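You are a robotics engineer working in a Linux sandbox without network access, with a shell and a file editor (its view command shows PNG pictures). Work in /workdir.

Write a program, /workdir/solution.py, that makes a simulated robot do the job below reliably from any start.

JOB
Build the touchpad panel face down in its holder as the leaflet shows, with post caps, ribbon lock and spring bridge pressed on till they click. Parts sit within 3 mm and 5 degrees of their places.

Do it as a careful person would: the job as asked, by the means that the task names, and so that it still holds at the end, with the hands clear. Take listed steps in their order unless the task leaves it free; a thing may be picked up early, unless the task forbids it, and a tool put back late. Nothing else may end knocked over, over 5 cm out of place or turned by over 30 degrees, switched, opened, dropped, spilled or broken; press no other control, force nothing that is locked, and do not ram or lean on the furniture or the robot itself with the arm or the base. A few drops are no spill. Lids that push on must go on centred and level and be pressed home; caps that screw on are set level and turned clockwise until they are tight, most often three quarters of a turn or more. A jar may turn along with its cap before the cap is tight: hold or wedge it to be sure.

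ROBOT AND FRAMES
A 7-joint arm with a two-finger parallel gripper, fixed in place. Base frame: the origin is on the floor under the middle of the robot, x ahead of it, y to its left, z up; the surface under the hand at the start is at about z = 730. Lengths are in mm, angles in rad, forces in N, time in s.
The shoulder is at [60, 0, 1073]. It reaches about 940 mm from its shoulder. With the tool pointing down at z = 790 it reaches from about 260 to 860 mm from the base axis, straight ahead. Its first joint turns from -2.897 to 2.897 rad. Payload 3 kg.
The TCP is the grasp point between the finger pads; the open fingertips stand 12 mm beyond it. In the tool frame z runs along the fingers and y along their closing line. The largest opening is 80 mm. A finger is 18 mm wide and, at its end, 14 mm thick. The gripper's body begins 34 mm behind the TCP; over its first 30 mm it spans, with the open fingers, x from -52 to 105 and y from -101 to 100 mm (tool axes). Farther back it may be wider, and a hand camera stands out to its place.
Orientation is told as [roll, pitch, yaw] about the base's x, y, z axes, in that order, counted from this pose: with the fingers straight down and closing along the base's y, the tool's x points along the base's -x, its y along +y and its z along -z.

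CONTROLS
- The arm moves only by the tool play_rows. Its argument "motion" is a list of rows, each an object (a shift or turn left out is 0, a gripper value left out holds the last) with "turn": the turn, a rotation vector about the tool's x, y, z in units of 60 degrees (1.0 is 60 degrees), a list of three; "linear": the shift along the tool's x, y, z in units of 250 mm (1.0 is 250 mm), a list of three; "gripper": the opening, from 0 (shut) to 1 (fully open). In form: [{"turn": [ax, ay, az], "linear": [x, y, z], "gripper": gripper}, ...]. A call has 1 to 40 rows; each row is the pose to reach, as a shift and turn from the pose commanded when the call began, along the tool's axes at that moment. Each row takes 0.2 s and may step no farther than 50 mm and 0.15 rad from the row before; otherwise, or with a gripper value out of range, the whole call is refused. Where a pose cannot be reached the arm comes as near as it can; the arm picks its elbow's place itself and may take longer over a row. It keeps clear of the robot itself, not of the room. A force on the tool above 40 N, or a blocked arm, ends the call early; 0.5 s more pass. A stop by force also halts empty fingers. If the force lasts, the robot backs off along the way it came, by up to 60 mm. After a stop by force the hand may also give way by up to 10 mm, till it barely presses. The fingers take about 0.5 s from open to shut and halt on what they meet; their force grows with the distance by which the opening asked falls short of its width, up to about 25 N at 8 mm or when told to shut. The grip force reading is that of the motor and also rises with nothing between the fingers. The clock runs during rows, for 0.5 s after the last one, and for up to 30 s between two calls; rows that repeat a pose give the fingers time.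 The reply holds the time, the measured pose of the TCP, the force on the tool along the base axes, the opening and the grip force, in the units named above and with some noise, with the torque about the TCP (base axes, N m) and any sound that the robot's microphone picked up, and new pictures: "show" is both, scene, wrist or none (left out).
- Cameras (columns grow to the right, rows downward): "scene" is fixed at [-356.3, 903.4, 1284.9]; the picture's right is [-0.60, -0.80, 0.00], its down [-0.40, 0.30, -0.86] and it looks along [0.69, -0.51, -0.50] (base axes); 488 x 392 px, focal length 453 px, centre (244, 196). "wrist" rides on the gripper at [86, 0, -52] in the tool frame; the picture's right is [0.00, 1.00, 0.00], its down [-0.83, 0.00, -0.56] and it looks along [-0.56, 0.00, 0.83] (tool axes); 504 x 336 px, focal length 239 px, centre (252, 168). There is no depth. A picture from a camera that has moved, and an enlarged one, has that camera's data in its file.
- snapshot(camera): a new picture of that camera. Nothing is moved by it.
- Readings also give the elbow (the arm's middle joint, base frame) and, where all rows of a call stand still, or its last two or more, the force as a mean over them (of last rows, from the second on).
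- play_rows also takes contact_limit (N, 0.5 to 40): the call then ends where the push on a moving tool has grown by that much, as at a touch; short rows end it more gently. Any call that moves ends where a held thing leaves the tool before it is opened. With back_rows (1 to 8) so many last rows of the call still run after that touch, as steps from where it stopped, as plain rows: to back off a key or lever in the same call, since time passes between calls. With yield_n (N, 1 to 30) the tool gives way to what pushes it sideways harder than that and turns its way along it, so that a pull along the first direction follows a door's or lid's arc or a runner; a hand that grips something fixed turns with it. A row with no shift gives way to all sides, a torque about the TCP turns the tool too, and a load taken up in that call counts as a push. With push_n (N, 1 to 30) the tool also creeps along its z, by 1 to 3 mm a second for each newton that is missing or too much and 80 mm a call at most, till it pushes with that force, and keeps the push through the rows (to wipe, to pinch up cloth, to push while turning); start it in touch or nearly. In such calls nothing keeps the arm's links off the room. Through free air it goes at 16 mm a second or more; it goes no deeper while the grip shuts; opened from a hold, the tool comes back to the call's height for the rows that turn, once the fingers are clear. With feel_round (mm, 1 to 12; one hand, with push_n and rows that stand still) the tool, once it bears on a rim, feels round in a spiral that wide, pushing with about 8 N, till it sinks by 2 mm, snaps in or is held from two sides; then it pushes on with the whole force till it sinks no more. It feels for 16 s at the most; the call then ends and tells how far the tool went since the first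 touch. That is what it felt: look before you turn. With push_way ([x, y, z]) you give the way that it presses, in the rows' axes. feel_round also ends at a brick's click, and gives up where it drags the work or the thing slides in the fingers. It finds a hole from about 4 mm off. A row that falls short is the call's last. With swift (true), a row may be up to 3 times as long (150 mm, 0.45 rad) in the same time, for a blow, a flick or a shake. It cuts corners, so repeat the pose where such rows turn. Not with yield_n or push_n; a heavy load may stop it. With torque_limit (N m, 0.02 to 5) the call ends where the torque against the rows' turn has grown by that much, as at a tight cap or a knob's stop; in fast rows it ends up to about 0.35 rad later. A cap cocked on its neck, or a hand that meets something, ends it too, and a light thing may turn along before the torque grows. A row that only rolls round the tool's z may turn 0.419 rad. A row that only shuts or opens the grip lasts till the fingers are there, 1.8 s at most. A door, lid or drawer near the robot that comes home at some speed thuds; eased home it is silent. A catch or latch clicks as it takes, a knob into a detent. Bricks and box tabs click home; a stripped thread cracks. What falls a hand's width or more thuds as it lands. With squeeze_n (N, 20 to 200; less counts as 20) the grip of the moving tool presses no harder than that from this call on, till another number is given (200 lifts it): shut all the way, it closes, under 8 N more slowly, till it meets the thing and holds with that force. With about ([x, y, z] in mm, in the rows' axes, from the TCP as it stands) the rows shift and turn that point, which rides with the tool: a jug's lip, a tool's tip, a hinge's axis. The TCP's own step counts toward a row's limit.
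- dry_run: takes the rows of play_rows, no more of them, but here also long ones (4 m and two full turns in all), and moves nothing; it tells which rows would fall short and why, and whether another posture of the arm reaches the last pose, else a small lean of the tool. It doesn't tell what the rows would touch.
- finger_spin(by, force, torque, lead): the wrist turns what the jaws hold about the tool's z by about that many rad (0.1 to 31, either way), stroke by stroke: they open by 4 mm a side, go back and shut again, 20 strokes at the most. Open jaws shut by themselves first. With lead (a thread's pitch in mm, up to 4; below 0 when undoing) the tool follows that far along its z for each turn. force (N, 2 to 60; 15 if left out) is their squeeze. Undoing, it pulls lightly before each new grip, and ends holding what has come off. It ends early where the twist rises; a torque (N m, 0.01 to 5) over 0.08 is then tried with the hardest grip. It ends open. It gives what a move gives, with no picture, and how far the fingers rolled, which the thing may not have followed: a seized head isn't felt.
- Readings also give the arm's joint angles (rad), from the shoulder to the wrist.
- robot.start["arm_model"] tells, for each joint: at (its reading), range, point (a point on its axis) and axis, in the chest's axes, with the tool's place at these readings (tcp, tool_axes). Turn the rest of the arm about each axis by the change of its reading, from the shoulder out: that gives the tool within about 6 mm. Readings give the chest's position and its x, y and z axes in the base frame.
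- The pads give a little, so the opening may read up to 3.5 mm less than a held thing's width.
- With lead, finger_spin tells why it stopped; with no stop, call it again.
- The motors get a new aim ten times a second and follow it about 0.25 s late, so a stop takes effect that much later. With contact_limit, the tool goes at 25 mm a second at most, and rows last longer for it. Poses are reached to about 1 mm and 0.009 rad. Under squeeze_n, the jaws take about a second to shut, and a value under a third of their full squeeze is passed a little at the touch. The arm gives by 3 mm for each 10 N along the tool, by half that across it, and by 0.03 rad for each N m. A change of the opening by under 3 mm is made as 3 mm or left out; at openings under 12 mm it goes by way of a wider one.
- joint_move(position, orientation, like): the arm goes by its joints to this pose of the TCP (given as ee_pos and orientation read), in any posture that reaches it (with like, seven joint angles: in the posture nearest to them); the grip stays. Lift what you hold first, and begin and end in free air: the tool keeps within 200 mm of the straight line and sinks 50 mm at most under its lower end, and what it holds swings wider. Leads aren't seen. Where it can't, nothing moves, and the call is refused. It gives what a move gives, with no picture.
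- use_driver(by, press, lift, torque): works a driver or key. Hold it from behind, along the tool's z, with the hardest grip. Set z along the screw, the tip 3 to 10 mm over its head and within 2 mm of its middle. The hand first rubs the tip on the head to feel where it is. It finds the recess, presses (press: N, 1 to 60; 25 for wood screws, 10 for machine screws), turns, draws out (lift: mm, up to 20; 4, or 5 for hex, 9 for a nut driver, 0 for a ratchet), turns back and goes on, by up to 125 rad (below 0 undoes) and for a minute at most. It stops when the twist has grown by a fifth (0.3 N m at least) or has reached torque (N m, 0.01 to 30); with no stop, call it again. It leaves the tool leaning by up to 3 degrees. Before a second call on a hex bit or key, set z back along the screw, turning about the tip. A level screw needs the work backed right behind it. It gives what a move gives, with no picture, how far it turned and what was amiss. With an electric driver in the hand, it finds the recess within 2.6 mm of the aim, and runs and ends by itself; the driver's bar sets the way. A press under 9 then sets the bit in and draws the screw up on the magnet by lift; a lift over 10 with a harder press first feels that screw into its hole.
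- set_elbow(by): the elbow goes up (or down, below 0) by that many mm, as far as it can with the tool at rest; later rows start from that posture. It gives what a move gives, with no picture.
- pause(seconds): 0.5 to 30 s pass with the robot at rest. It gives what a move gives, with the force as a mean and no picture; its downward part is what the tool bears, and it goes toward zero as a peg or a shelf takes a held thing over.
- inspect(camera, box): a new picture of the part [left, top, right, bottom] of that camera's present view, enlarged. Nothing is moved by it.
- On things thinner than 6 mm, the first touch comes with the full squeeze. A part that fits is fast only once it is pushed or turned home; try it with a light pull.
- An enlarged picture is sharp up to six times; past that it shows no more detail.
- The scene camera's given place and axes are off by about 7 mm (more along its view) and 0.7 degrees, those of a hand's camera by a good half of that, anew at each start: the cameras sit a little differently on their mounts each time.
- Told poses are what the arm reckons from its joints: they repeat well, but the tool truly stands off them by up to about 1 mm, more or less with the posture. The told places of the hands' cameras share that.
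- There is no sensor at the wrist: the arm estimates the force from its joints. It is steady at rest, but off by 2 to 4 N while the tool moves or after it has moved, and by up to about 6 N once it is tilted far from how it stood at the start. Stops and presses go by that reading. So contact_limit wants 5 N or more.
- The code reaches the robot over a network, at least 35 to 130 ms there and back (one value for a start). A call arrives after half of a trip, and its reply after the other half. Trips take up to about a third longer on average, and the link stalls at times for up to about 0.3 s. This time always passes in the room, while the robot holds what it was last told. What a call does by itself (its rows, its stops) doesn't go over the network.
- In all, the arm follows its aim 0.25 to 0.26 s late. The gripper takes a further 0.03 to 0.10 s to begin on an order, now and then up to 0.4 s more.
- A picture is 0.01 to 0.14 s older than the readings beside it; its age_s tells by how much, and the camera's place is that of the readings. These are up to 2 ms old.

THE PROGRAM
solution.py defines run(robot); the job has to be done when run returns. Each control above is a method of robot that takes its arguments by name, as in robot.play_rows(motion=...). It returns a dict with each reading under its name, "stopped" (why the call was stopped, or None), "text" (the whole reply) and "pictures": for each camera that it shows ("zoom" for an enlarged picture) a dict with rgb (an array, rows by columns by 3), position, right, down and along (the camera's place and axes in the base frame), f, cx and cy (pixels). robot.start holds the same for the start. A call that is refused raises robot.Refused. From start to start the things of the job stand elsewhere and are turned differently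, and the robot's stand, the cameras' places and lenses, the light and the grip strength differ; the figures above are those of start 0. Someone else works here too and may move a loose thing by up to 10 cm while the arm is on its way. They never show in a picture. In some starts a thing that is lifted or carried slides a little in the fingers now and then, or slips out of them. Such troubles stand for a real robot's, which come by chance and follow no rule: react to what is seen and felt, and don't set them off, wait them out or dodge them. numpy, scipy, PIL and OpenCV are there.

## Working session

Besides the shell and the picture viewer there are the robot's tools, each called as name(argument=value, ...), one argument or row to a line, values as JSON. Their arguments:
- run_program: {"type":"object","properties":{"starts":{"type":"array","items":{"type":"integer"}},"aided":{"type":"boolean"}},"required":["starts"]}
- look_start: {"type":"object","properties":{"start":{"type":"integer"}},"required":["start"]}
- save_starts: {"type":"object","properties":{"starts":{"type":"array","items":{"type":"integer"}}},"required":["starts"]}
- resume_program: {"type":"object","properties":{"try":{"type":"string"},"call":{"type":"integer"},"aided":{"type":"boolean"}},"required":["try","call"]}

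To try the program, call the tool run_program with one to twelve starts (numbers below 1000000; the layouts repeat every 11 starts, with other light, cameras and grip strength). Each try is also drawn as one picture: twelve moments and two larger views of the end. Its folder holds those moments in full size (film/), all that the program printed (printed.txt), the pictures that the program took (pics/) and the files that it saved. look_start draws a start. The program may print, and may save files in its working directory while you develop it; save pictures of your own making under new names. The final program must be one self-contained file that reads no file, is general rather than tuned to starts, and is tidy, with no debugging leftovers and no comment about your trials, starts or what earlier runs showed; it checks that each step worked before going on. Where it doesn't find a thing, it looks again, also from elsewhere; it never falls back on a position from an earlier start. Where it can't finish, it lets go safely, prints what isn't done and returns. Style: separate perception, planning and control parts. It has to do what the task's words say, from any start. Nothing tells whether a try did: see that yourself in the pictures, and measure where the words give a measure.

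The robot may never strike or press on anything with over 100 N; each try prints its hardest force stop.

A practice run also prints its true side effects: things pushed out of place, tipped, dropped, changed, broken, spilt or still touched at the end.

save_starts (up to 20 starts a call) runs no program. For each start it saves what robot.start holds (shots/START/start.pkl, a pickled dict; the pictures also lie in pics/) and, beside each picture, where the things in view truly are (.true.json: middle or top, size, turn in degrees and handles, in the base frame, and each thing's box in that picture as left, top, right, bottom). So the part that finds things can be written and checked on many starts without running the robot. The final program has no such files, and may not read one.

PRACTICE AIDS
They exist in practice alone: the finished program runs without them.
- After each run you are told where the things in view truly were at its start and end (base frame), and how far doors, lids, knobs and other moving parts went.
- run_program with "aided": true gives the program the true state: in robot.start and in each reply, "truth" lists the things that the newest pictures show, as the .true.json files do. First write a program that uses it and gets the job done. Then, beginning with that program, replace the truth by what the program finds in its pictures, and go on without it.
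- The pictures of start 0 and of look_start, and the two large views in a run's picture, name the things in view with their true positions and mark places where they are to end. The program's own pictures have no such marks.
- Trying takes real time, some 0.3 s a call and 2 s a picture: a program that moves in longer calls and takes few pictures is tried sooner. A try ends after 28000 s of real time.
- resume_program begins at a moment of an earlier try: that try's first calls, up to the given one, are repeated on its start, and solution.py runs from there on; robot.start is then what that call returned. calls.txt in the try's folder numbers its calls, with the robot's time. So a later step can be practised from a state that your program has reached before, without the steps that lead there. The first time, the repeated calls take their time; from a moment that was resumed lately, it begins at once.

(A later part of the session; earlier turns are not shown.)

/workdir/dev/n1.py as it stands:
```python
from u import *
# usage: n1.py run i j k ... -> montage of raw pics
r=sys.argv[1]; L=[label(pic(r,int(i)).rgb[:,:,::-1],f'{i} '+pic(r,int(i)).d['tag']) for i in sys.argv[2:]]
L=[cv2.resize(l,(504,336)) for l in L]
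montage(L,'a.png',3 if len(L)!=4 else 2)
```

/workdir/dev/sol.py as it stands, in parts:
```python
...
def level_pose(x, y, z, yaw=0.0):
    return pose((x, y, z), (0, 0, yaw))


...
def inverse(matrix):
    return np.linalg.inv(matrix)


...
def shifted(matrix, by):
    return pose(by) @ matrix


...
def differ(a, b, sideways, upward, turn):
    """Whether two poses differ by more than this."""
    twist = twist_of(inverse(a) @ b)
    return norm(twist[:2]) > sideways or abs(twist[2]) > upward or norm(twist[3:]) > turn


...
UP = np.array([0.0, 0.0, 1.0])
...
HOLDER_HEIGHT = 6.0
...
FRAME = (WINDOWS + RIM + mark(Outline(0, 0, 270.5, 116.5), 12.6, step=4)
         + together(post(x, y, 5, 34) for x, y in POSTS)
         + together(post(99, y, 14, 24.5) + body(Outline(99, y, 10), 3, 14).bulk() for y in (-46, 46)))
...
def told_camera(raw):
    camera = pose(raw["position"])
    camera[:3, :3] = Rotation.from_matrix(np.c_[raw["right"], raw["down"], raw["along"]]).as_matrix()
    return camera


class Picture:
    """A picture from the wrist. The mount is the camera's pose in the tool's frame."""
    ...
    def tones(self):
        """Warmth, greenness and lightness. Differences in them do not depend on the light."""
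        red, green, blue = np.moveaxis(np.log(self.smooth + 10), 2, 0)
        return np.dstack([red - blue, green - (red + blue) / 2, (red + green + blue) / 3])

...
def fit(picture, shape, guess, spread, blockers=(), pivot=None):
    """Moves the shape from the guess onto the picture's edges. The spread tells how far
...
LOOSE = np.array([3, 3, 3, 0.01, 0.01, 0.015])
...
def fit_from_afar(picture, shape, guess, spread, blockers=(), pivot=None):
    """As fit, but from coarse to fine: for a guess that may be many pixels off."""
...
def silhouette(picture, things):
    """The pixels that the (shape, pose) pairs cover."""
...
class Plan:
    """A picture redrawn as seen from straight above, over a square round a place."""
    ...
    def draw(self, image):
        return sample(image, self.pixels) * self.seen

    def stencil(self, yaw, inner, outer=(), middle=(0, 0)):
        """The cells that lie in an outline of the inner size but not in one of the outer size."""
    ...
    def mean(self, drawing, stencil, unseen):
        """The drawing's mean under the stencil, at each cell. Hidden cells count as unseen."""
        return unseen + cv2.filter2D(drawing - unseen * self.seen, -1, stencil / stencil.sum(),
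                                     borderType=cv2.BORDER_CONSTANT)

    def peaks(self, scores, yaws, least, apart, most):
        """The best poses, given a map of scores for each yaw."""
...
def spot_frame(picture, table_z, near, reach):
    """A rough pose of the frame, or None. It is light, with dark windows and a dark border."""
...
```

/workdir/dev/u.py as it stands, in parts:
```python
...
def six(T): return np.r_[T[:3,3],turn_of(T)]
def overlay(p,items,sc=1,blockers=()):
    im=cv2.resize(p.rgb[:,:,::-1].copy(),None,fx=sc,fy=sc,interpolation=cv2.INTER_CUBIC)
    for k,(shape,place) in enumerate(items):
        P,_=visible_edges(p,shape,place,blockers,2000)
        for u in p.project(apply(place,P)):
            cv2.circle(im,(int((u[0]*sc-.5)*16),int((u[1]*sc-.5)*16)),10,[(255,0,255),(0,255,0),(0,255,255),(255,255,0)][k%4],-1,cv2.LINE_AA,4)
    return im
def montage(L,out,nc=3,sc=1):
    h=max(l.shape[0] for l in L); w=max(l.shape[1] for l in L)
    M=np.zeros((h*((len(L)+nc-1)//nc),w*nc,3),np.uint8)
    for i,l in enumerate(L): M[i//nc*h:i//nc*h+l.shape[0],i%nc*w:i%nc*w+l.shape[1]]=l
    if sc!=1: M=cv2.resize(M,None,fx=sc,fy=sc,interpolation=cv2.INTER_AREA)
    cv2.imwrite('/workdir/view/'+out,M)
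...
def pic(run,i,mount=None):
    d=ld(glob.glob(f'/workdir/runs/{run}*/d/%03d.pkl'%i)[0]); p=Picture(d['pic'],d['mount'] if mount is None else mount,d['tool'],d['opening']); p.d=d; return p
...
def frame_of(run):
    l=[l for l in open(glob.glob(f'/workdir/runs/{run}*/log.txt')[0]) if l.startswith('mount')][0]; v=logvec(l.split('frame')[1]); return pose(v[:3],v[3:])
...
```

run_program(
  starts=[91,94,96,100,114,115,116,117,118,119,120,121],
  aided=true,
)

```text
start 91: the program ran to its end; ended at 1875 s after 1086 calls; force stops 0; side effects: none; picture: runs/030_start91/film.png
truly, at the start (base frame, mm): display lens middle [35.0, 533.0, 737.0], turned 175.0 degrees; touchpad middle [618.0, 279.0, 745.0], turned -52.0 degrees; backing plate middle [259.0, 791.0, 736.0], turned 61.0 degrees; circuit board middle [179.0, 594.0, 742.0], turned 130.0 degrees; grey spacer middle [325.0, 297.0, 738.0], turned -162.0 degrees; grey spacer middle [357.0, 732.0, 738.0], turned 72.0 degrees; grey spacer middle [309.0, 391.0, 738.0], turned -51.0 degrees; grey spacer middle [347.0, 327.0, 738.0], turned 116.0 degrees; door button middle [695.0, 104.0, 742.0], turned -131.0 degrees; button spring middle [729.0, 217.0, 738.0], turned 92.0 degrees; post cap middle [521.0, 484.0, 736.0], turned 104.0 degrees; post cap middle [445.0, 138.0, 736.0], turned 138.0 degrees; post cap middle [455.0, 573.0, 736.0], turned -37.0 degrees; post cap middle [449.0, 243.0, 736.0], turned -129.0 degrees; ribbon lock middle [262.0, 316.0, 737.0], turned 126.0 degrees; spring bridge middle [555.0, 222.0, 743.0], turned 46.0 degrees
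truly, at the end (base frame, mm): backing plate middle [395.0, 460.0, 750.0], turned -45.0 degrees; circuit board middle [395.0, 460.0, 773.0], turned -45.0 degrees; grey spacer middle [485.0, 430.0, 753.0], turned -159.0 degrees; grey spacer middle [424.0, 369.0, 753.0], turned 62.0 degrees; grey spacer middle [304.0, 489.0, 753.0], turned 23.0 degrees; door button middle [490.0, 364.0, 748.0], turned 135.0 degrees; button spring middle [489.0, 365.0, 759.0], turned 122.0 degrees; post cap middle [304.0, 489.0, 770.0], turned 118.0 degrees; post cap middle [485.0, 430.0, 770.0], turned 141.0 degrees; post cap middle [365.0, 550.0, 770.0], turned -8.0 degrees; post cap middle [424.0, 369.0, 770.0], turned -113.0 degrees; ribbon lock middle [439.0, 416.0, 770.0], turned 135.0 degrees; spring bridge middle [490.0, 364.0, 765.0], turned 135.0 degrees; panel frame middle [420.0, 434.0, 753.0], turned -45.0 degrees; leaflet middle [633.0, 619.0, 863.0], turned -48.0 degrees
Trouble: the touchpad slipped out of the fingers.
Trouble: the backing plate slipped out of the fingers.
Trouble: the backing plate could not be gripped.
Trouble: the grey spacer slipped out of the fingers.
Trouble: the grey spacer slipped out of the fingers.
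Trouble: the post cap slipped out of the fingers.
Trouble: the ribbon lock slipped out of the fingers.
Trouble: the fallen ribbon lock could not be stood up.
Trouble: the door button slipped out of the fingers.
The touchpad panel is built.

start 94: the program ran to its end; ended at 1849 s after 1076 calls; force stops 0; side effects: none; picture: runs/030_start94/film.png
truly, at the start (base frame, mm): display lens middle [333.0, 573.0, 737.0], turned -5.0 degrees; touchpad middle [641.0, 178.0, 745.0], turned -132.0 degrees; backing plate middle [238.0, 684.0, 736.0], turned 69.0 degrees; circuit board middle [80.0, 473.0, 742.0], turned 125.0 degrees; grey spacer middle [406.0, 532.0, 738.0], turned -61.0 degrees; grey spacer middle [182.0, 349.0, 738.0], turned -89.0 degrees; grey spacer middle [280.0, 228.0, 738.0], turned 75.0 degrees; grey spacer middle [324.0, 248.0, 738.0], turned 26.0 degrees; door button middle [528.0, 197.0, 742.0], turned 128.0 degrees; post cap middle [502.0, -23.0, 736.0], turned 32.0 degrees; post cap middle [555.0, -12.0, 736.0], turned -20.0 degrees; post cap middle [320.0, 311.0, 736.0], turned -157.0 degrees; post cap middle [482.0, 36.0, 736.0], turned 27.0 degrees; ribbon lock middle [822.0, 294.0, 737.0], turned 123.0 degrees; spring bridge middle [731.0, 0.0, 743.0], turned 92.0 degrees; blue plug middle [-14.0, 640.0, 736.0], turned -45.0 degrees
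truly, at the end (base frame, mm): display lens middle [353.0, 432.0, 743.0], turned -45.0 degrees; backing plate middle [395.0, 390.0, 750.0], turned -45.0 degrees; circuit board middle [396.0, 390.0, 773.0], turned -45.0 degrees; grey spacer middle [425.0, 299.0, 753.0], turned 24.0 degrees; door button middle [491.0, 294.0, 748.0], turned 135.0 degrees; button spring middle [491.0, 294.0, 759.0], turned -98.0 degrees; post cap middle [425.0, 299.0, 770.0], turned 77.0 degrees; post cap middle [486.0, 360.0, 770.0], turned -26.0 degrees; post cap middle [305.0, 419.0, 770.0], turned 42.0 degrees; post cap middle [365.0, 480.0, 770.0], turned 160.0 degrees; ribbon lock middle [439.0, 346.0, 770.0], turned 135.0 degrees; spring bridge middle [491.0, 294.0, 765.0], turned 135.0 degrees; panel frame middle [421.0, 364.0, 753.0], turned -45.0 degrees; leaflet middle [664.0, 498.0, 863.0], turned -40.0 degrees
Trouble: the touchpad slipped out of the fingers.
Trouble: the grey spacer slipped out of the fingers.
Trouble: the grey spacer could not be gripped.
Trouble: the grey spacer slipped out of the fingers.
Trouble: the circuit board slipped out of the fingers.
Trouble: the post cap slipped out of the fingers.
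Trouble: the post cap slipped out of the fingers.
Trouble: the post cap slipped out of the fingers.
Trouble: the ribbon lock slipped out of the fingers.
Trouble: the fallen ribbon lock could not be stood up.
Trouble: the ribbon lock slipped out of the fingers.
Trouble: the spring bridge slipped out of the fingers.
The touchpad panel is built.

start 96: the program ran to its end; ended at 926 s after 632 calls; force stops 0; side effects: none; picture: runs/030_start96/film.png
truly, at the start (base frame, mm): display lens middle [462.0, 497.0, 737.0], turned 158.0 degrees; touchpad middle [648.0, -140.0, 745.0], turned 161.0 degrees; backing plate middle [663.0, 396.0, 736.0], turned -170.0 degrees; circuit board middle [483.0, 345.0, 742.0], turned -86.0 degrees; grey spacer middle [455.0, -118.0, 738.0], turned -112.0 degrees; grey spacer middle [476.0, -178.0, 738.0], turned -133.0 degrees; grey spacer middle [439.0, 113.0, 738.0], turned 57.0 degrees; grey spacer middle [482.0, -6.0, 738.0], turned 120.0 degrees; door button middle [543.0, -130.0, 742.0], turned 170.0 degrees; button spring middle [777.0, 44.0, 738.0], turned -52.0 degrees; post cap middle [525.0, 15.0, 736.0], turned 66.0 degrees; post cap middle [483.0, -211.0, 736.0], turned 89.0 degrees; post cap middle [545.0, 101.0, 736.0], turned -120.0 degrees; post cap middle [776.0, 133.0, 736.0], turned -79.0 degrees; ribbon lock middle [508.0, 152.0, 737.0], turned 172.0 degrees; spring bridge middle [637.0, -268.0, 743.0], turned -71.0 degrees
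truly, at the end (base frame, mm): display lens middle [654.0, 206.0, 743.0], turned 90.0 degrees; backing plate middle [654.0, 145.0, 750.0], turned -90.0 degrees; circuit board middle [654.0, 146.0, 773.0], turned -90.0 degrees; grey spacer middle [611.0, 60.0, 753.0], turned -98.0 degrees; grey spacer middle [697.0, 60.0, 753.0], turned -68.0 degrees; grey spacer middle [612.0, 230.0, 753.0], turned -96.0 degrees; door button middle [654.0, 10.0, 748.0], turned -90.0 degrees; button spring middle [654.0, 10.0, 759.0], turned -82.0 degrees; post cap middle [611.0, 60.0, 770.0], turned 89.0 degrees; post cap middle [697.0, 60.0, 770.0], turned -113.0 degrees; post cap middle [611.0, 230.0, 770.0], turned -135.0 degrees; post cap middle [697.0, 230.0, 770.0], turned -74.0 degrees; ribbon lock middle [654.0, 84.0, 770.0], turned 90.0 degrees; spring bridge middle [654.0, 10.0, 765.0], turned -90.0 degrees; panel frame middle [654.0, 109.0, 753.0], turned -90.0 degrees; leaflet middle [913.0, 162.0, 863.0], turned -86.0 degrees
Trouble: the grey spacer slipped out of the fingers.
Trouble: the circuit board slipped out of the fingers.
Trouble: the post cap slipped out of the fingers.
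Trouble: the post cap could not be gripped.
Trouble: the post cap slipped out of the fingers.
Trouble: the ribbon lock slipped out of the fingers.
Trouble: the button spring slipped out of the fingers.
The touchpad panel is built.

start 100: the program ran to its end; ended at 1246 s after 743 calls; force stops 0; side effects: none; picture: runs/030_start100/film.png
truly, at the start (base frame, mm): display lens middle [214.0, 591.0, 737.0], turned 73.0 degrees; touchpad middle [709.0, 273.0, 745.0], turned 166.0 degrees; backing plate middle [301.0, 727.0, 736.0], turned 83.0 degrees; circuit board middle [249.0, 387.0, 742.0], turned -60.0 degrees; grey spacer middle [424.0, 122.0, 738.0], turned 34.0 degrees; grey spacer middle [286.0, 510.0, 738.0], turned -55.0 degrees; grey spacer middle [600.0, 474.0, 738.0], turned 86.0 degrees; grey spacer middle [457.0, 194.0, 738.0], turned -81.0 degrees; door button middle [832.0, 178.0, 742.0], turned 145.0 degrees; post cap middle [363.0, 259.0, 736.0], turned 156.0 degrees; post cap middle [634.0, -60.0, 736.0], turned -157.0 degrees; post cap middle [444.0, 252.0, 736.0], turned 24.0 degrees; post cap middle [556.0, 418.0, 736.0], turned 138.0 degrees; ribbon lock middle [689.0, 22.0, 737.0], turned -45.0 degrees; spring bridge middle [608.0, 163.0, 743.0], turned 93.0 degrees; panel frame middle [491.0, 363.0, 753.0], turned -45.0 degrees
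truly, at the end (base frame, mm): backing plate middle [466.0, 390.0, 750.0], turned -45.0 degrees; circuit board middle [466.0, 390.0, 773.0], turned -45.0 degrees; grey spacer middle [437.0, 480.0, 753.0], turned 21.0 degrees; grey spacer middle [375.0, 419.0, 753.0], turned -75.0 degrees; grey spacer middle [496.0, 299.0, 753.0], turned -67.0 degrees; door button middle [562.0, 294.0, 748.0], turned 135.0 degrees; button spring middle [561.0, 294.0, 759.0], turned -38.0 degrees; post cap middle [436.0, 480.0, 770.0], turned 157.0 degrees; post cap middle [496.0, 299.0, 770.0], turned -111.0 degrees; post cap middle [375.0, 419.0, 770.0], turned 37.0 degrees; post cap middle [557.0, 360.0, 770.0], turned 169.0 degrees; ribbon lock middle [510.0, 346.0, 770.0], turned -45.0 degrees; spring bridge middle [561.0, 294.0, 765.0], turned 135.0 degrees; panel frame middle [491.0, 364.0, 753.0], turned -45.0 degrees; leaflet middle [706.0, 562.0, 863.0], turned -44.0 degrees
Trouble: the grey spacer slipped out of the fingers.
Trouble: the grey spacer slipped out of the fingers.
Trouble: the post cap could not be gripped.
Trouble: the post cap could not be gripped.
Trouble: the post cap slipped out of the fingers.
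Trouble: the ribbon lock slipped out of the fingers.
Trouble: the door button slipped out of the fingers.
Trouble: the button spring slipped out of the fingers.
Trouble: the spring bridge slipped out of the fingers.
The touchpad panel is built.

start 114: the program ran to its end; ended at 1131 s after 738 calls; force stops 0; side effects: none; picture: runs/030_start114/film.png
truly, at the start (base frame, mm): display lens middle [82.0, 639.0, 737.0], turned -140.0 degrees; touchpad middle [790.0, 368.0, 745.0], turned 46.0 degrees; backing plate middle [322.0, 819.0, 736.0], turned 70.0 degrees; circuit board middle [257.0, 525.0, 742.0], turned -121.0 degrees; grey spacer middle [664.0, 499.0, 738.0], turned -90.0 degrees; grey spacer middle [411.0, 695.0, 738.0], turned 91.0 degrees; grey spacer middle [402.0, 436.0, 738.0], turned 145.0 degrees; grey spacer middle [422.0, 379.0, 738.0], turned 175.0 degrees; door button middle [549.0, 209.0, 742.0], turned -142.0 degrees; button spring middle [664.0, 350.0, 738.0], turned -117.0 degrees; post cap middle [675.0, 261.0, 736.0], turned -158.0 degrees; post cap middle [600.0, 245.0, 736.0], turned -114.0 degrees; post cap middle [515.0, 637.0, 736.0], turned -47.0 degrees; ribbon lock middle [442.0, 255.0, 737.0], turned -150.0 degrees; spring bridge middle [769.0, 217.0, 743.0], turned 25.0 degrees
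truly, at the end (base frame, mm): display lens middle [458.0, 538.0, 743.0], turned 135.0 degrees; backing plate middle [501.0, 496.0, 750.0], turned -45.0 degrees; circuit board middle [502.0, 496.0, 773.0], turned -45.0 degrees; grey spacer middle [592.0, 466.0, 753.0], turned 102.0 degrees; grey spacer middle [532.0, 405.0, 753.0], turned 62.0 degrees; grey spacer middle [411.0, 525.0, 753.0], turned 157.0 degrees; grey spacer middle [472.0, 586.0, 753.0], turned 175.0 degrees; door button middle [597.0, 400.0, 748.0], turned -45.0 degrees; button spring middle [597.0, 401.0, 759.0], turned 48.0 degrees; post cap middle [531.0, 405.0, 770.0], turned -126.0 degrees; post cap middle [472.0, 586.0, 770.0], turned -100.0 degrees; post cap middle [411.0, 525.0, 770.0], turned 156.0 degrees; post cap middle [592.0, 466.0, 770.0], turned 156.0 degrees; ribbon lock middle [546.0, 452.0, 770.0], turned 135.0 degrees; spring bridge middle [597.0, 400.0, 765.0], turned 135.0 degrees; panel frame middle [527.0, 470.0, 753.0], turned -45.0 degrees
Trouble: the display lens slipped out of the fingers.
Trouble: the grey spacer slipped out of the fingers.
Trouble: the grey spacer slipped out of the fingers.
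Trouble: the post cap slipped out of the fingers.
Trouble: the post cap slipped out of the fingers.
Trouble: the ribbon lock slipped out of the fingers.
Trouble: the button spring slipped out of the fingers.
The touchpad panel is built.

start 115: the program ran to its end; ended at 1033 s after 643 calls; force stops 0; side effects: none; picture: runs/030_start115/film.png
truly, at the start (base frame, mm): display lens middle [389.0, 677.0, 737.0], turned -50.0 degrees; touchpad middle [689.0, 320.0, 745.0], turned -25.0 degrees; backing plate middle [305.0, 829.0, 736.0], turned 90.0 degrees; circuit board middle [202.0, 552.0, 742.0], turned -28.0 degrees; grey spacer middle [360.0, 420.0, 738.0], turned 22.0 degrees; grey spacer middle [401.0, 372.0, 738.0], turned 110.0 degrees; grey spacer middle [623.0, 258.0, 738.0], turned -140.0 degrees; grey spacer middle [497.0, 306.0, 738.0], turned 125.0 degrees; door button middle [824.0, 219.0, 742.0], turned 114.0 degrees; button spring middle [671.0, 145.0, 738.0], turned 97.0 degrees; post cap middle [553.0, 308.0, 736.0], turned -105.0 degrees; post cap middle [437.0, 422.0, 736.0], turned 27.0 degrees; post cap middle [510.0, 616.0, 736.0], turned -39.0 degrees; post cap middle [326.0, 388.0, 736.0], turned -11.0 degrees; ribbon lock middle [605.0, 541.0, 737.0], turned -156.0 degrees; spring bridge middle [547.0, 223.0, 743.0], turned -124.0 degrees
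truly, at the end (base frame, mm): backing plate middle [465.0, 531.0, 750.0], turned -45.0 degrees; circuit board middle [465.0, 531.0, 773.0], turned -45.0 degrees; grey spacer middle [374.0, 559.0, 753.0], turned 8.0 degrees; grey spacer middle [496.0, 440.0, 753.0], turned 141.0 degrees; door button middle [561.0, 434.0, 748.0], turned 135.0 degrees; post cap middle [556.0, 501.0, 770.0], turned -116.0 degrees; post cap middle [435.0, 620.0, 770.0], turned 19.0 degrees; post cap middle [375.0, 559.0, 770.0], turned -113.0 degrees; post cap middle [496.0, 440.0, 770.0], turned -26.0 degrees; ribbon lock middle [509.0, 487.0, 770.0], turned 135.0 degrees; spring bridge middle [561.0, 435.0, 765.0], turned -45.0 degrees; panel frame middle [491.0, 505.0, 753.0], turned -45.0 degrees; leaflet middle [689.0, 655.0, 863.0], turned -48.0 degrees
Trouble: the grey spacer slipped out of the fingers.
Trouble: the post cap slipped out of the fingers.
Trouble: the post cap slipped out of the fingers.
Trouble: the post cap slipped out of the fingers.
Trouble: the spring bridge slipped out of the fingers.
The touchpad panel is built.

start 116: the program ran to its end; ended at 712 s after 441 calls; force stops 0; side effects: none; picture: runs/030_start116/film.png
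truly, at the start (base frame, mm): display lens middle [333.0, 573.0, 737.0], turned -5.0 degrees; touchpad middle [641.0, 178.0, 745.0], turned -132.0 degrees; backing plate middle [238.0, 684.0, 736.0], turned 69.0 degrees; circuit board middle [80.0, 473.0, 742.0], turned 125.0 degrees; grey spacer middle [406.0, 532.0, 738.0], turned -61.0 degrees; grey spacer middle [182.0, 349.0, 738.0], turned -89.0 degrees; grey spacer middle [280.0, 228.0, 738.0], turned 75.0 degrees; grey spacer middle [324.0, 248.0, 738.0], turned 26.0 degrees; door button middle [528.0, 197.0, 742.0], turned 128.0 degrees; post cap middle [502.0, -23.0, 736.0], turned 32.0 degrees; post cap middle [555.0, -12.0, 736.0], turned -20.0 degrees; post cap middle [320.0, 311.0, 736.0], turned -157.0 degrees; post cap middle [482.0, 36.0, 736.0], turned 27.0 degrees; ribbon lock middle [822.0, 294.0, 737.0], turned 123.0 degrees; spring bridge middle [731.0, 0.0, 743.0], turned 92.0 degrees; panel frame middle [420.0, 363.0, 753.0], turned -45.0 degrees
truly, at the end (base frame, mm): display lens middle [352.0, 431.0, 743.0], turned -45.0 degrees; touchpad middle [406.0, 376.0, 752.0], turned -45.0 degrees; backing plate middle [394.0, 389.0, 750.0], turned -45.0 degrees; circuit board middle [395.0, 388.0, 773.0], turned -45.0 degrees; grey spacer middle [304.0, 418.0, 753.0], turned -69.0 degrees; grey spacer middle [365.0, 479.0, 753.0], turned -24.0 degrees; grey spacer middle [424.0, 297.0, 753.0], turned 25.0 degrees; door button middle [528.0, 197.0, 742.0], turned 128.0 degrees; post cap middle [365.0, 479.0, 770.0], turned 77.0 degrees; post cap middle [424.0, 298.0, 770.0], turned 25.0 degrees; post cap middle [304.0, 418.0, 770.0], turned 23.0 degrees; post cap middle [282.0, 153.0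, 736.0], turned 23.0 degrees; ribbon lock middle [822.0, 294.0, 737.0], turned 123.0 degrees; spring bridge middle [731.0, 0.0, 743.0], turned 92.0 degrees
Trouble: the display lens slipped out of the fingers.
Trouble: the grey spacer slipped out of the fingers.
Trouble: the post cap slipped out of the fingers.
Trouble: the post cap slipped out of the fingers.
Trouble: joint_move was refused: it found no way there; nothing moved.
Trouble: joint_move was refused: it found no way there; nothing moved.
Trouble: joint_move was refused: it found no way there; nothing moved.
Trouble: joint_move was refused: it found no way there; nothing moved.
Trouble: joint_move was refused: it found no way there; nothing moved.
Trouble: joint_move was refused: it found no way there; nothing moved.
Trouble: joint_move was refused: it found no way there; nothing moved.
Trouble: joint_move was refused: it found no way there; nothing moved.
Stopped: the post cap could not be fitted. Not fitted: post cap, ribbon lock, door button, button spring, spring bridge.

start 117: the program ran to its end; ended at 1073 s after 710 calls; force stops 0; side effects: none; picture: runs/030_start117/film.png
truly, at the start (base frame, mm): display lens middle [116.0, 657.0, 737.0], turned 57.0 degrees; touchpad middle [650.0, 213.0, 745.0], turned -144.0 degrees; backing plate middle [318.0, 804.0, 736.0], turned -17.0 degrees; circuit board middle [233.0, 570.0, 742.0], turned 53.0 degrees; grey spacer middle [117.0, 585.0, 738.0], turned -66.0 degrees; grey spacer middle [581.0, 643.0, 738.0], turned 50.0 degrees; grey spacer middle [436.0, 398.0, 738.0], turned -152.0 degrees; grey spacer middle [504.0, 649.0, 738.0], turned 9.0 degrees; door button middle [594.0, 309.0, 742.0], turned 124.0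 degrees; button spring middle [286.0, 478.0, 738.0], turned 100.0 degrees; post cap middle [390.0, 370.0, 736.0], turned -137.0 degrees; post cap middle [639.0, 531.0, 736.0], turned 67.0 degrees; post cap middle [757.0, 208.0, 736.0], turned -155.0 degrees; post cap middle [746.0, 496.0, 736.0], turned -124.0 degrees; ribbon lock middle [378.0, 321.0, 737.0], turned 8.0 degrees; spring bridge middle [752.0, 91.0, 743.0], turned -158.0 degrees
truly, at the end (base frame, mm): backing plate middle [465.0, 531.0, 750.0], turned -45.0 degrees; circuit board middle [465.0, 532.0, 773.0], turned -45.0 degrees; grey spacer middle [495.0, 441.0, 753.0], turned -124.0 degrees; grey spacer middle [556.0, 502.0, 753.0], turned 124.0 degrees; grey spacer middle [375.0, 561.0, 753.0], turned -7.0 degrees; door button middle [561.0, 435.0, 748.0], turned 135.0 degrees; button spring middle [560.0, 435.0, 759.0], turned 85.0 degrees; post cap middle [436.0, 622.0, 770.0], turned -137.0 degrees; post cap middle [375.0, 561.0, 770.0], turned 69.0 degrees; post cap middle [495.0, 441.0, 770.0], turned -110.0 degrees; post cap middle [556.0, 501.0, 770.0], turned -109.0 degrees; ribbon lock middle [509.0, 488.0, 770.0], turned -46.0 degrees; spring bridge middle [561.0, 436.0, 765.0], turned -45.0 degrees; panel frame middle [491.0, 506.0, 753.0], turned -45.0 degrees; leaflet middle [660.0, 791.0, 863.0], turned -47.0 degrees
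Trouble: the touchpad slipped out of the fingers.
Trouble: the display lens slipped out of the fingers.
Trouble: the grey spacer slipped out of the fingers.
Trouble: the grey spacer slipped out of the fingers.
Trouble: the grey spacer slipped out of the fingers.
Trouble: the post cap slipped out of the fingers.
Trouble: the door button slipped out of the fingers.
The touchpad panel is built.

start 118: the program ran to its end; ended at 25 s after 21 calls; force stops 0; side effects: none; picture: runs/030_start118/film.png
truly, at the start (base frame, mm): display lens middle [462.0, 498.0, 737.0], turned 158.0 degrees; touchpad middle [648.0, -140.0, 745.0], turned 161.0 degrees; backing plate middle [663.0, 397.0, 736.0], turned -170.0 degrees; circuit board middle [483.0, 345.0, 742.0], turned -86.0 degrees; grey spacer middle [455.0, -117.0, 738.0], turned -112.0 degrees; grey spacer middle [476.0, -177.0, 738.0], turned -133.0 degrees; grey spacer middle [439.0, 113.0, 738.0], turned 57.0 degrees; grey spacer middle [482.0, -6.0, 738.0], turned 120.0 degrees; door button middle [543.0, -130.0, 742.0], turned 170.0 degrees; button spring middle [777.0, 45.0, 738.0], turned -52.0 degrees; post cap middle [525.0, 15.0, 736.0], turned 66.0 degrees; post cap middle [483.0, -211.0, 736.0], turned 89.0 degrees; post cap middle [545.0, 101.0, 736.0], turned -120.0 degrees; post cap middle [776.0, 133.0, 736.0], turned -79.0 degrees; ribbon lock middle [508.0, 152.0, 737.0], turned 172.0 degrees; spring bridge middle [638.0, -268.0, 743.0], turned -71.0 degrees
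truly, at the end (base frame, mm): display lens middle [462.0, 498.0, 737.0], turned 158.0 degrees; touchpad middle [648.0, -140.0, 745.0], turned 161.0 degrees; backing plate middle [663.0, 397.0, 736.0], turned -170.0 degrees; circuit board middle [483.0, 345.0, 742.0], turned -86.0 degrees; grey spacer middle [455.0, -117.0, 738.0], turned -112.0 degrees; grey spacer middle [476.0, -177.0, 738.0], turned -133.0 degrees; grey spacer middle [439.0, 113.0, 738.0], turned 57.0 degrees; grey spacer middle [482.0, -6.0, 738.0], turned 120.0 degrees; door button middle [543.0, -130.0, 742.0], turned 170.0 degrees; button spring middle [777.0, 45.0, 738.0], turned -52.0 degrees; post cap middle [525.0, 15.0, 736.0], turned 66.0 degrees; post cap middle [483.0, -211.0, 736.0], turned 89.0 degrees; post cap middle [545.0, 101.0, 736.0], turned -120.0 degrees; post cap middle [776.0, 133.0, 736.0], turned -79.0 degrees; ribbon lock middle [508.0, 152.0, 737.0], turned 172.0 degrees; spring bridge middle [638.0, -268.0, 743.0], turned -71.0 degrees
Stopped: the frame was not found. Not fitted: touchpad, display lens, backing plate, grey spacer, grey spacer, grey spacer, grey spacer, circuit board, post cap, post cap, post cap, post cap, ribbon lock, door button, button spring, spring bridge.

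start 119: the program ran to its end; ended at 1055 s after 684 calls; force stops 0; side effects: none; picture: runs/030_start119/film.png
truly, at the start (base frame, mm): display lens middle [11.0, 614.0, 737.0], turned -17.0 degrees; touchpad middle [672.0, 293.0, 745.0], turned 163.0 degrees; backing plate middle [257.0, 766.0, 736.0], turned 51.0 degrees; circuit board middle [164.0, 562.0, 742.0], turned 141.0 degrees; grey spacer middle [114.0, 481.0, 738.0], turned 175.0 degrees; grey spacer middle [417.0, 229.0, 738.0], turned -21.0 degrees; grey spacer middle [133.0, 429.0, 738.0], turned 105.0 degrees; door button middle [559.0, 473.0, 742.0], turned 97.0 degrees; button spring middle [344.0, 217.0, 738.0], turned 120.0 degrees; post cap middle [511.0, 262.0, 736.0], turned -64.0 degrees; post cap middle [382.0, 310.0, 736.0], turned 127.0 degrees; post cap middle [236.0, 381.0, 736.0], turned -178.0 degrees; ribbon lock middle [526.0, 92.0, 737.0], turned -1.0 degrees; spring bridge middle [718.0, 101.0, 743.0], turned -166.0 degrees; blue plug middle [-14.0, 711.0, 736.0], turned -45.0 degrees; blue plug middle [-45.0, 742.0, 736.0], turned -45.0 degrees
truly, at the end (base frame, mm): display lens middle [352.0, 502.0, 743.0], turned -45.0 degrees; backing plate middle [395.0, 460.0, 750.0], turned -45.0 degrees; circuit board middle [394.0, 461.0, 773.0], turned -45.0 degrees; grey spacer middle [425.0, 370.0, 753.0], turned 113.0 degrees; grey spacer middle [304.0, 489.0, 753.0], turned 84.0 degrees; grey spacer middle [364.0, 550.0, 753.0], turned 72.0 degrees; grey spacer middle [485.0, 431.0, 753.0], turned -107.0 degrees; door button middle [490.0, 365.0, 748.0], turned 135.0 degrees; button spring middle [490.0, 365.0, 759.0], turned 120.0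 degrees; post cap middle [424.0, 370.0, 770.0], turned 16.0 degrees; post cap middle [303.0, 489.0, 770.0], turned 126.0 degrees; post cap middle [364.0, 550.0, 770.0], turned 107.0 degrees; post cap middle [485.0, 431.0, 770.0], turned 89.0 degrees; ribbon lock middle [438.0, 417.0, 770.0], turned -44.0 degrees; spring bridge middle [490.0, 365.0, 765.0], turned -45.0 degrees; panel frame middle [420.0, 435.0, 753.0], turned -45.0 degrees
Trouble: the touchpad could not be gripped.
Trouble: the touchpad slipped out of the fingers.
Trouble: the backing plate slipped out of the fingers.
Trouble: the grey spacer slipped out of the fingers.
Trouble: the post cap slipped out of the fingers.
Trouble: the post cap slipped out of the fingers.
Trouble: the door button slipped out of the fingers.
The touchpad panel is built.

start 120: the program ran to its end; ended at 1020 s after 638 calls; force stops 0; side effects: none; picture: runs/030_start120/film.png
truly, at the start (base frame, mm): display lens middle [-13.0, 567.0, 737.0], turned -116.0 degrees; touchpad middle [568.0, 212.0, 745.0], turned -128.0 degrees; backing plate middle [327.0, 717.0, 736.0], turned 5.0 degrees; circuit board middle [195.0, 532.0, 742.0], turned 123.0 degrees; grey spacer middle [493.0, 529.0, 738.0], turned 150.0 degrees; grey spacer middle [268.0, 374.0, 738.0], turned -92.0 degrees; grey spacer middle [351.0, 269.0, 738.0], turned 103.0 degrees; grey spacer middle [549.0, 469.0, 738.0], turned -67.0 degrees; door button middle [744.0, 140.0, 742.0], turned -130.0 degrees; button spring middle [879.0, 292.0, 738.0], turned 62.0 degrees; post cap middle [443.0, 566.0, 736.0], turned -97.0 degrees; post cap middle [386.0, 250.0, 736.0], turned -96.0 degrees; post cap middle [579.0,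 73.0, 736.0], turned 7.0 degrees; post cap middle [604.0, 422.0, 736.0], turned -101.0 degrees; ribbon lock middle [672.0, 264.0, 737.0], turned -109.0 degrees; spring bridge middle [644.0, 38.0, 743.0], turned -81.0 degrees
truly, at the end (base frame, mm): display lens middle [387.0, 467.0, 743.0], turned 135.0 degrees; backing plate middle [430.0, 425.0, 750.0], turned -45.0 degrees; circuit board middle [430.0, 424.0, 773.0], turned -45.0 degrees; grey spacer middle [339.0, 454.0, 753.0], turned -118.0 degrees; grey spacer middle [400.0, 515.0, 753.0], turned -19.0 degrees; grey spacer middle [521.0, 395.0, 753.0], turned 161.0 degrees; grey spacer middle [460.0, 334.0, 753.0], turned 66.0 degrees; door button middle [525.0, 329.0, 748.0], turned -45.0 degrees; button spring middle [526.0, 329.0, 759.0], turned 7.0 degrees; post cap middle [339.0, 453.0, 770.0], turned -164.0 degrees; post cap middle [400.0, 515.0, 770.0], turned -100.0 degrees; post cap middle [520.0, 395.0, 770.0], turned 79.0 degrees; post cap middle [460.0, 334.0, 770.0], turned -102.0 degrees; ribbon lock middle [474.0, 380.0, 770.0], turned -45.0 degrees; spring bridge middle [526.0, 329.0, 765.0], turned -45.0 degrees; panel frame middle [455.0, 399.0, 753.0], turned -45.0 degrees
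Trouble: the touchpad could not be gripped.
Trouble: the touchpad slipped out of the fingers.
Trouble: the backing plate slipped out of the fingers.
Trouble: the grey spacer slipped out of the fingers.
Trouble: the post cap slipped out of the fingers.
Trouble: the post cap slipped out of the fingers.
The touchpad panel is built.

start 121: the program ran to its end; ended at 1066 s after 653 calls; force stops 0; side effects: none; picture: runs/030_start121/film.png
truly, at the start (base frame, mm): display lens middle [241.0, 592.0, 737.0], turned 75.0 degrees; touchpad middle [641.0, 350.0, 745.0], turned -137.0 degrees; backing plate middle [283.0, 810.0, 736.0], turned -48.0 degrees; circuit board middle [96.0, 582.0, 742.0], turned 134.0 degrees; grey spacer middle [234.0, 349.0, 738.0], turned 11.0 degrees; grey spacer middle [174.0, 639.0, 738.0], turned 27.0 degrees; grey spacer middle [533.0, 219.0, 738.0], turned -106.0 degrees; grey spacer middle [178.0, 465.0, 738.0], turned -37.0 degrees; door button middle [730.0, 271.0, 742.0], turned -16.0 degrees; button spring middle [379.0, 309.0, 738.0], turned 77.0 degrees; post cap middle [625.0, 245.0, 736.0], turned -14.0 degrees; post cap middle [537.0, 120.0, 736.0], turned -29.0 degrees; post cap middle [276.0, 414.0, 736.0], turned -27.0 degrees; post cap middle [331.0, 239.0, 736.0], turned 96.0 degrees; ribbon lock middle [275.0, 327.0, 737.0], turned -74.0 degrees; spring bridge middle [652.0, 155.0, 743.0], turned -136.0 degrees
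truly, at the end (base frame, mm): display lens middle [352.0, 502.0, 743.0], turned 135.0 degrees; backing plate middle [395.0, 459.0, 750.0], turned -45.0 degrees; circuit board middle [396.0, 459.0, 773.0], turned -45.0 degrees; grey spacer middle [305.0, 489.0, 753.0], turned -50.0 degrees; grey spacer middle [425.0, 369.0, 753.0], turned -5.0 degrees; grey spacer middle [486.0, 430.0, 753.0], turned -91.0 degrees; grey spacer middle [365.0, 549.0, 753.0], turned 83.0 degrees; door button middle [491.0, 364.0, 748.0], turned -45.0 degrees; button spring middle [491.0, 365.0, 759.0], turned 79.0 degrees; post cap middle [425.0, 369.0, 770.0], turned 1.0 degrees; post cap middle [486.0, 430.0, 770.0], turned 2.0 degrees; post cap middle [304.0, 489.0, 770.0], turned 0.0 degrees; post cap middle [365.0, 550.0, 770.0], turned 97.0 degrees; ribbon lock middle [440.0, 415.0, 770.0], turned -46.0 degrees; spring bridge middle [491.0, 364.0, 765.0], turned -45.0 degrees; panel frame middle [421.0, 434.0, 753.0], turned -45.0 degrees
Trouble: the display lens slipped out of the fingers.
Trouble: the backing plate slipped out of the fingers.
Trouble: the grey spacer slipped out of the fingers.
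Trouble: the grey spacer slipped out of the fingers.
Trouble: the ribbon lock slipped out of the fingers.
Trouble: the button spring slipped out of the fingers.
The touchpad panel is built.
```

```bash
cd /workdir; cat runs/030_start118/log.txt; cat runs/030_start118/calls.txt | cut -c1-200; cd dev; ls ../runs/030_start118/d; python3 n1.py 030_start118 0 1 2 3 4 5
```

```text
  pic 0 
  pic 1 
  pic 2 
  pic 3 
  pic 4 
  pic 5 
  pic 6 
  pic 7 
  pic 8 end
END 23.5
1 0.1 s snapshot
2 1.6 s snapshot
3 4.3 s joint_move
4 5.1 s play_rows
5 5.2 s snapshot
6 6.6 s joint_move
7 7.4 s play_rows
8 7.5 s snapshot
9 9.9 s joint_move
10 10.7 s play_rows
11 10.8 s snapshot
12 12.9 s joint_move
13 13.7 s play_rows
14 13.7 s snapshot
15 16.9 s joint_move
16 17.6 s play_rows
17 17.7 s snapshot
18 22.7 s joint_move
19 23.5 s play_rows
20 23.6 s snapshot
21 25.1 s snapshot
000.pkl
001.pkl
002.pkl
003.pkl
004.pkl
005.pkl
006.pkl
007.pkl
008.pkl
```

View /workdir/view/a.png

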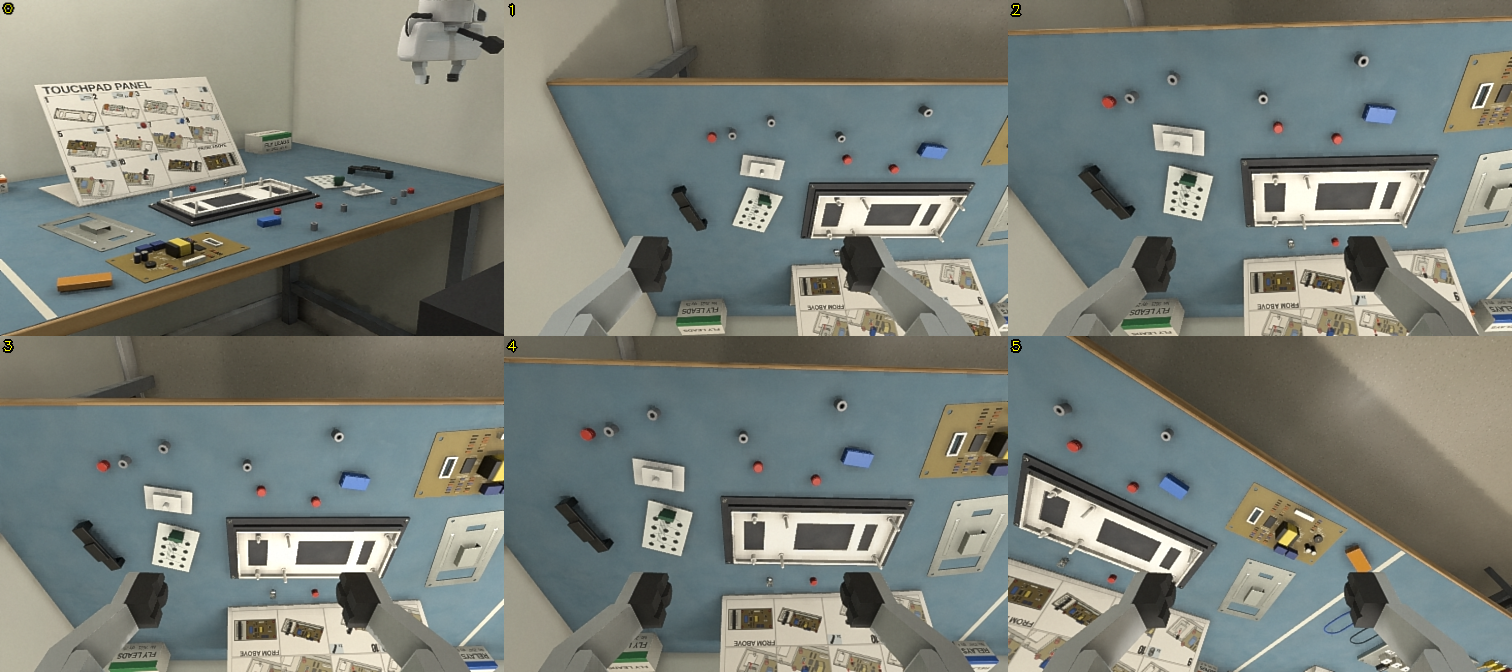

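```bash
cd /workdir/dev; cat > r4.py <<'EOF'
from u import *
run='030_start118'; L=[]
T=level_pose(655,111,736,np.radians(-90))
for i in range(0,8):
    p=pic(run,i)
    if i==0: p=Picture(p.d['pic'],inverse(p.tool)@told_camera(p.d['pic']),p.tool,80)
    f=spot_frame(p,730,(400,150),650)
    if f is None: print(i,'none'); continue
    g=spot_frame(p,730,f[:2,3],200)
    a=fit(p,FRAME,g,(4,4,0.5,0.002,0.002,0.04),[p.hand]); b=fit(p,FRAME,a.pose,LOOSE,[p.hand])
    c=fit_from_afar(p,FRAME,g,3*LOOSE,[p.hand]); d=fit(p,FRAME,c.pose,LOOSE,[p.hand]); t=fit_from_afar(p,FRAME,T,3*LOOSE,[p.hand])
    print(i,six(g).round(2),'| fit',round(a.support,2),round(b.support,2),six(b.pose).round(2),'| afar',round(c.support,2),round(d.support,2),six(d.pose).round(2),'| true',round(t.support,2),six(t.pose).round(2))
    if i in(2,4): L.append(overlay(p,[(FRAME,b.pose),(FRAME,t.pose)],2))
montage(L,'a.png',2)
EOF
python3 r4.py
```

```text
0 none
1 [665.  -15.  736.    0.    0.    1.7] | fit 0.22 0.29 [656.65  -6.13 734.98  -0.    -0.     1.68] | afar 0.32 0.34 [657.98  -0.25 731.36   0.01   0.02   1.67] | true 0.9 [661.17 107.06 731.49   0.    -0.01  -1.57]
2 [660.   100.   736.    -0.    -0.    -1.57] | fit 0.76 0.92 [660.93 106.82 731.2   -0.    -0.01  -1.57] | afar 0.92 0.92 [662.05 107.15 730.22   0.01  -0.02  -1.57] | true 0.92 [661.93 107.1  730.47   0.01  -0.02  -1.58]
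3 [660.    15.   736.     0.     0.     1.57] | fit 0.39 0.39 [657.12   9.18 734.34   0.     0.     1.57] | afar 0.39 0.39 [657.81  33.05 733.87  -0.01   0.     1.57] | true 0.9 [661.58 107.64 731.61   0.01  -0.03  -1.58]
4 [660.   100.   736.    -0.    -0.    -1.57] | fit 0.72 0.9 [660.71 107.29 731.03  -0.    -0.01  -1.57] | afar 0.92 0.91 [662.1  107.68 729.74   0.01  -0.01  -1.57] | true 0.92 [662.2  107.69 729.8    0.01  -0.02  -1.57]
5 none
6 none
7 none
```

View /workdir/view/a.png

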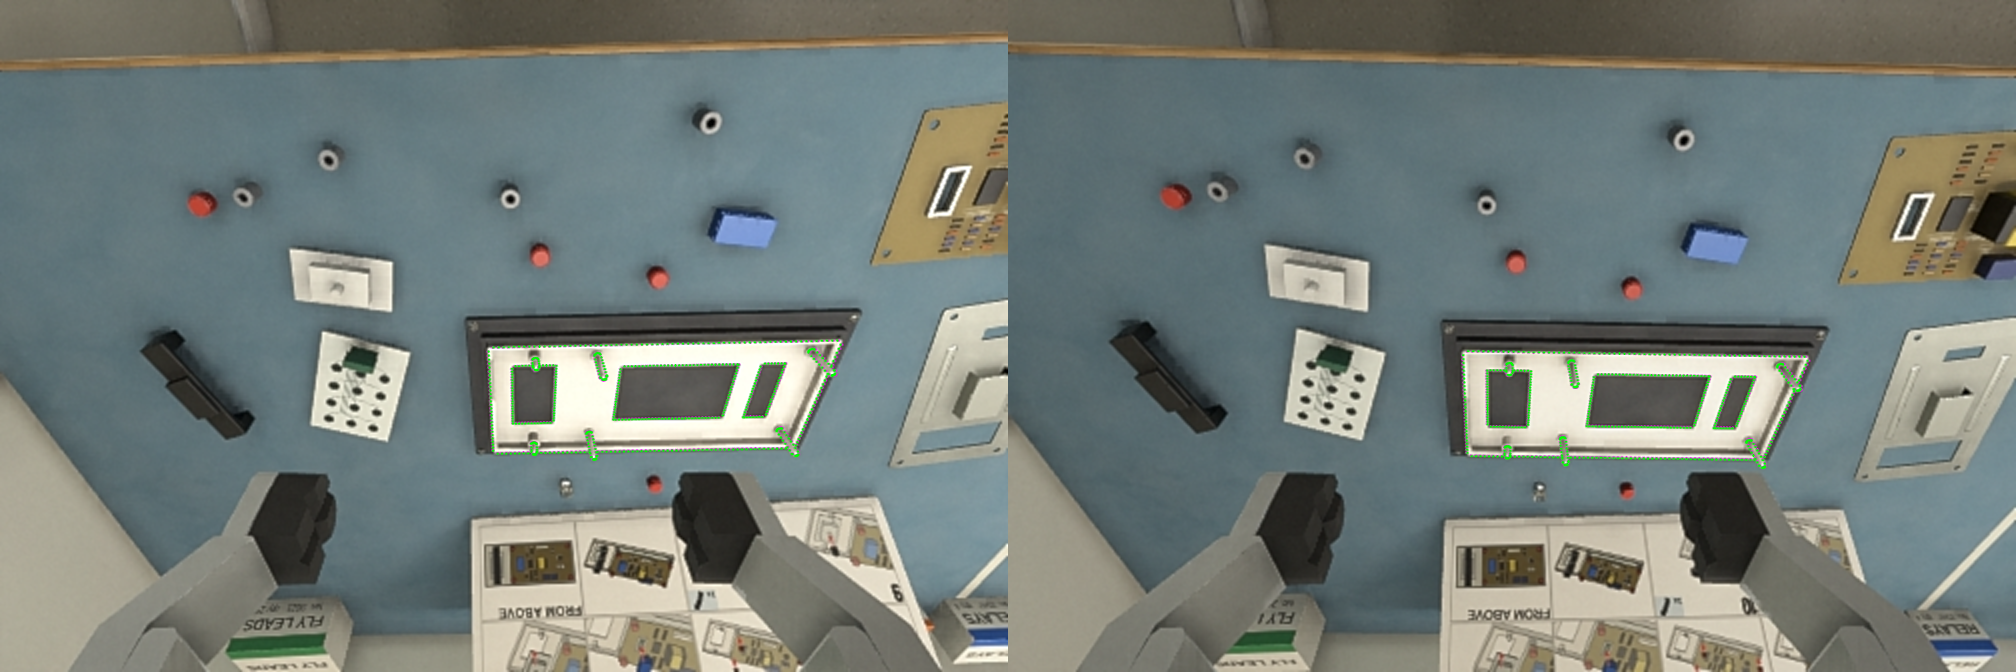

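```bash
cd /workdir/dev; cat > r5.py <<'EOF'
from u import *
def spot2(picture, table_z):
    plan = Plan(picture, level_pose(400, 150, table_z + HOLDER_HEIGHT + 5), 700, 5, silhouette(picture, [picture.hand]))
    light = plan.draw(picture.tones[..., 2] - np.median(picture.tones[..., 2]))
    yaws, scores = np.arange(0, 2 * np.pi, np.pi / 24), []
    for yaw in yaws:
        floor = [plan.mean(light, plan.stencil(yaw, size, middle=middle), 0) for size, middle in (
            ((250, 18), (0, -46)), ((250, 18), (0, 46)), ((36, 60), (54, 0)))]
        dark = [plan.mean(light, plan.stencil(yaw, size, middle=middle), 0) for size, middle in (
            ((70, 36), (-20, 0)), ((18, 40), (99, 0)), ((280, 8), (0, -69)), ((280, 8), (0, 69)))]
        scores.append((np.min(floor, axis=0) + np.mean(floor,axis=0) - np.max(dark, axis=0) - np.mean(dark, axis=0)) / 2)
    out=[]
    for s, guess in plan.peaks(scores, yaws, 0.2, 40, 4):
        seen = fit_from_afar(picture, FRAME, shifted(guess, -5*UP), (9, 9, 3, 0.005, 0.005, 0.06), [picture.hand])
        seen = fit(picture, FRAME, seen.pose, LOOSE, [picture.hand]); out.append((s,seen,guess))
    return out
runs=sorted(r.split('/')[-1] for r in glob.glob('/workdir/runs/0[23]*_start*') if glob.glob(r+'/d/002.pkl') and r.split('/')[-1][:3] in sys.argv[1:])
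for run in runs:
    try: T=frame_of(run+'/')
    except Exception: T=level_pose(655,111,736,-np.pi/2)
    row=[]
    for i in range(8):
        p=pic(run+'/',i)
        if p.d['tag']: break
        if i==0: p=Picture(p.d['pic'],inverse(p.tool)@told_camera(p.d['pic']),p.tool,80)
        o=spot2(p,730)
        ok=lambda q: not differ(T,q,30,20,.15)
        good=[(s,x.support) for s,x,g in o if ok(x.pose)]; bad=[(s,x.support) for s,x,g in o if not ok(x.pose)]
        f=lambda L:'%.2f/%.2f'%(max(a for a,b in L),max(b for a,b in L)) if L else '-'
        row.append(f'{f(good)} {f(bad)}')
    print(run,' | '.join(row),flush=True)
EOF
python3 r5.py 021 026 027 > r5a.txt 2>&1 & sleep 3; python3 r5.py 028 029 030 > r5b.txt 2>&1; wait; cat r5a.txt r5b.txt
```

```text
Traceback (most recent call last):
  File "/workdir/dev/r5.py", line 23, in <module>
    p=pic(run+'/',i)
  File "/workdir/dev/u.py", line 50, in pic
    d=ld(glob.glob(f'/workdir/runs/{run}*/d/%03d.pkl'%i)[0]); p=Picture(d['pic'],d['mount'] if mount is None else mount,d['tool'],d['opening']); p.d=d; return p
         ~~~~~~~~~~~~~~~~~~~~~~~~~~~~~~~~~~~~~~~~~~~~~~~^^^
IndexError: list index out of range
Traceback (most recent call last):
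  File "/workdir/dev/r5.py", line 23, in <module>
    p=pic(run+'/',i)
  File "/workdir/dev/u.py", line 50, in pic
    d=ld(glob.glob(f'/workdir/runs/{run}*/d/%03d.pkl'%i)[0]); p=Picture(d['pic'],d['mount'] if mount is None else mount,d['tool'],d['opening']); p.d=d; return p
         ~~~~~~~~~~~~~~~~~~~~~~~~~~~~~~~~~~~~~~~~~~~~~~~^^^
IndexError: list index out of range
```

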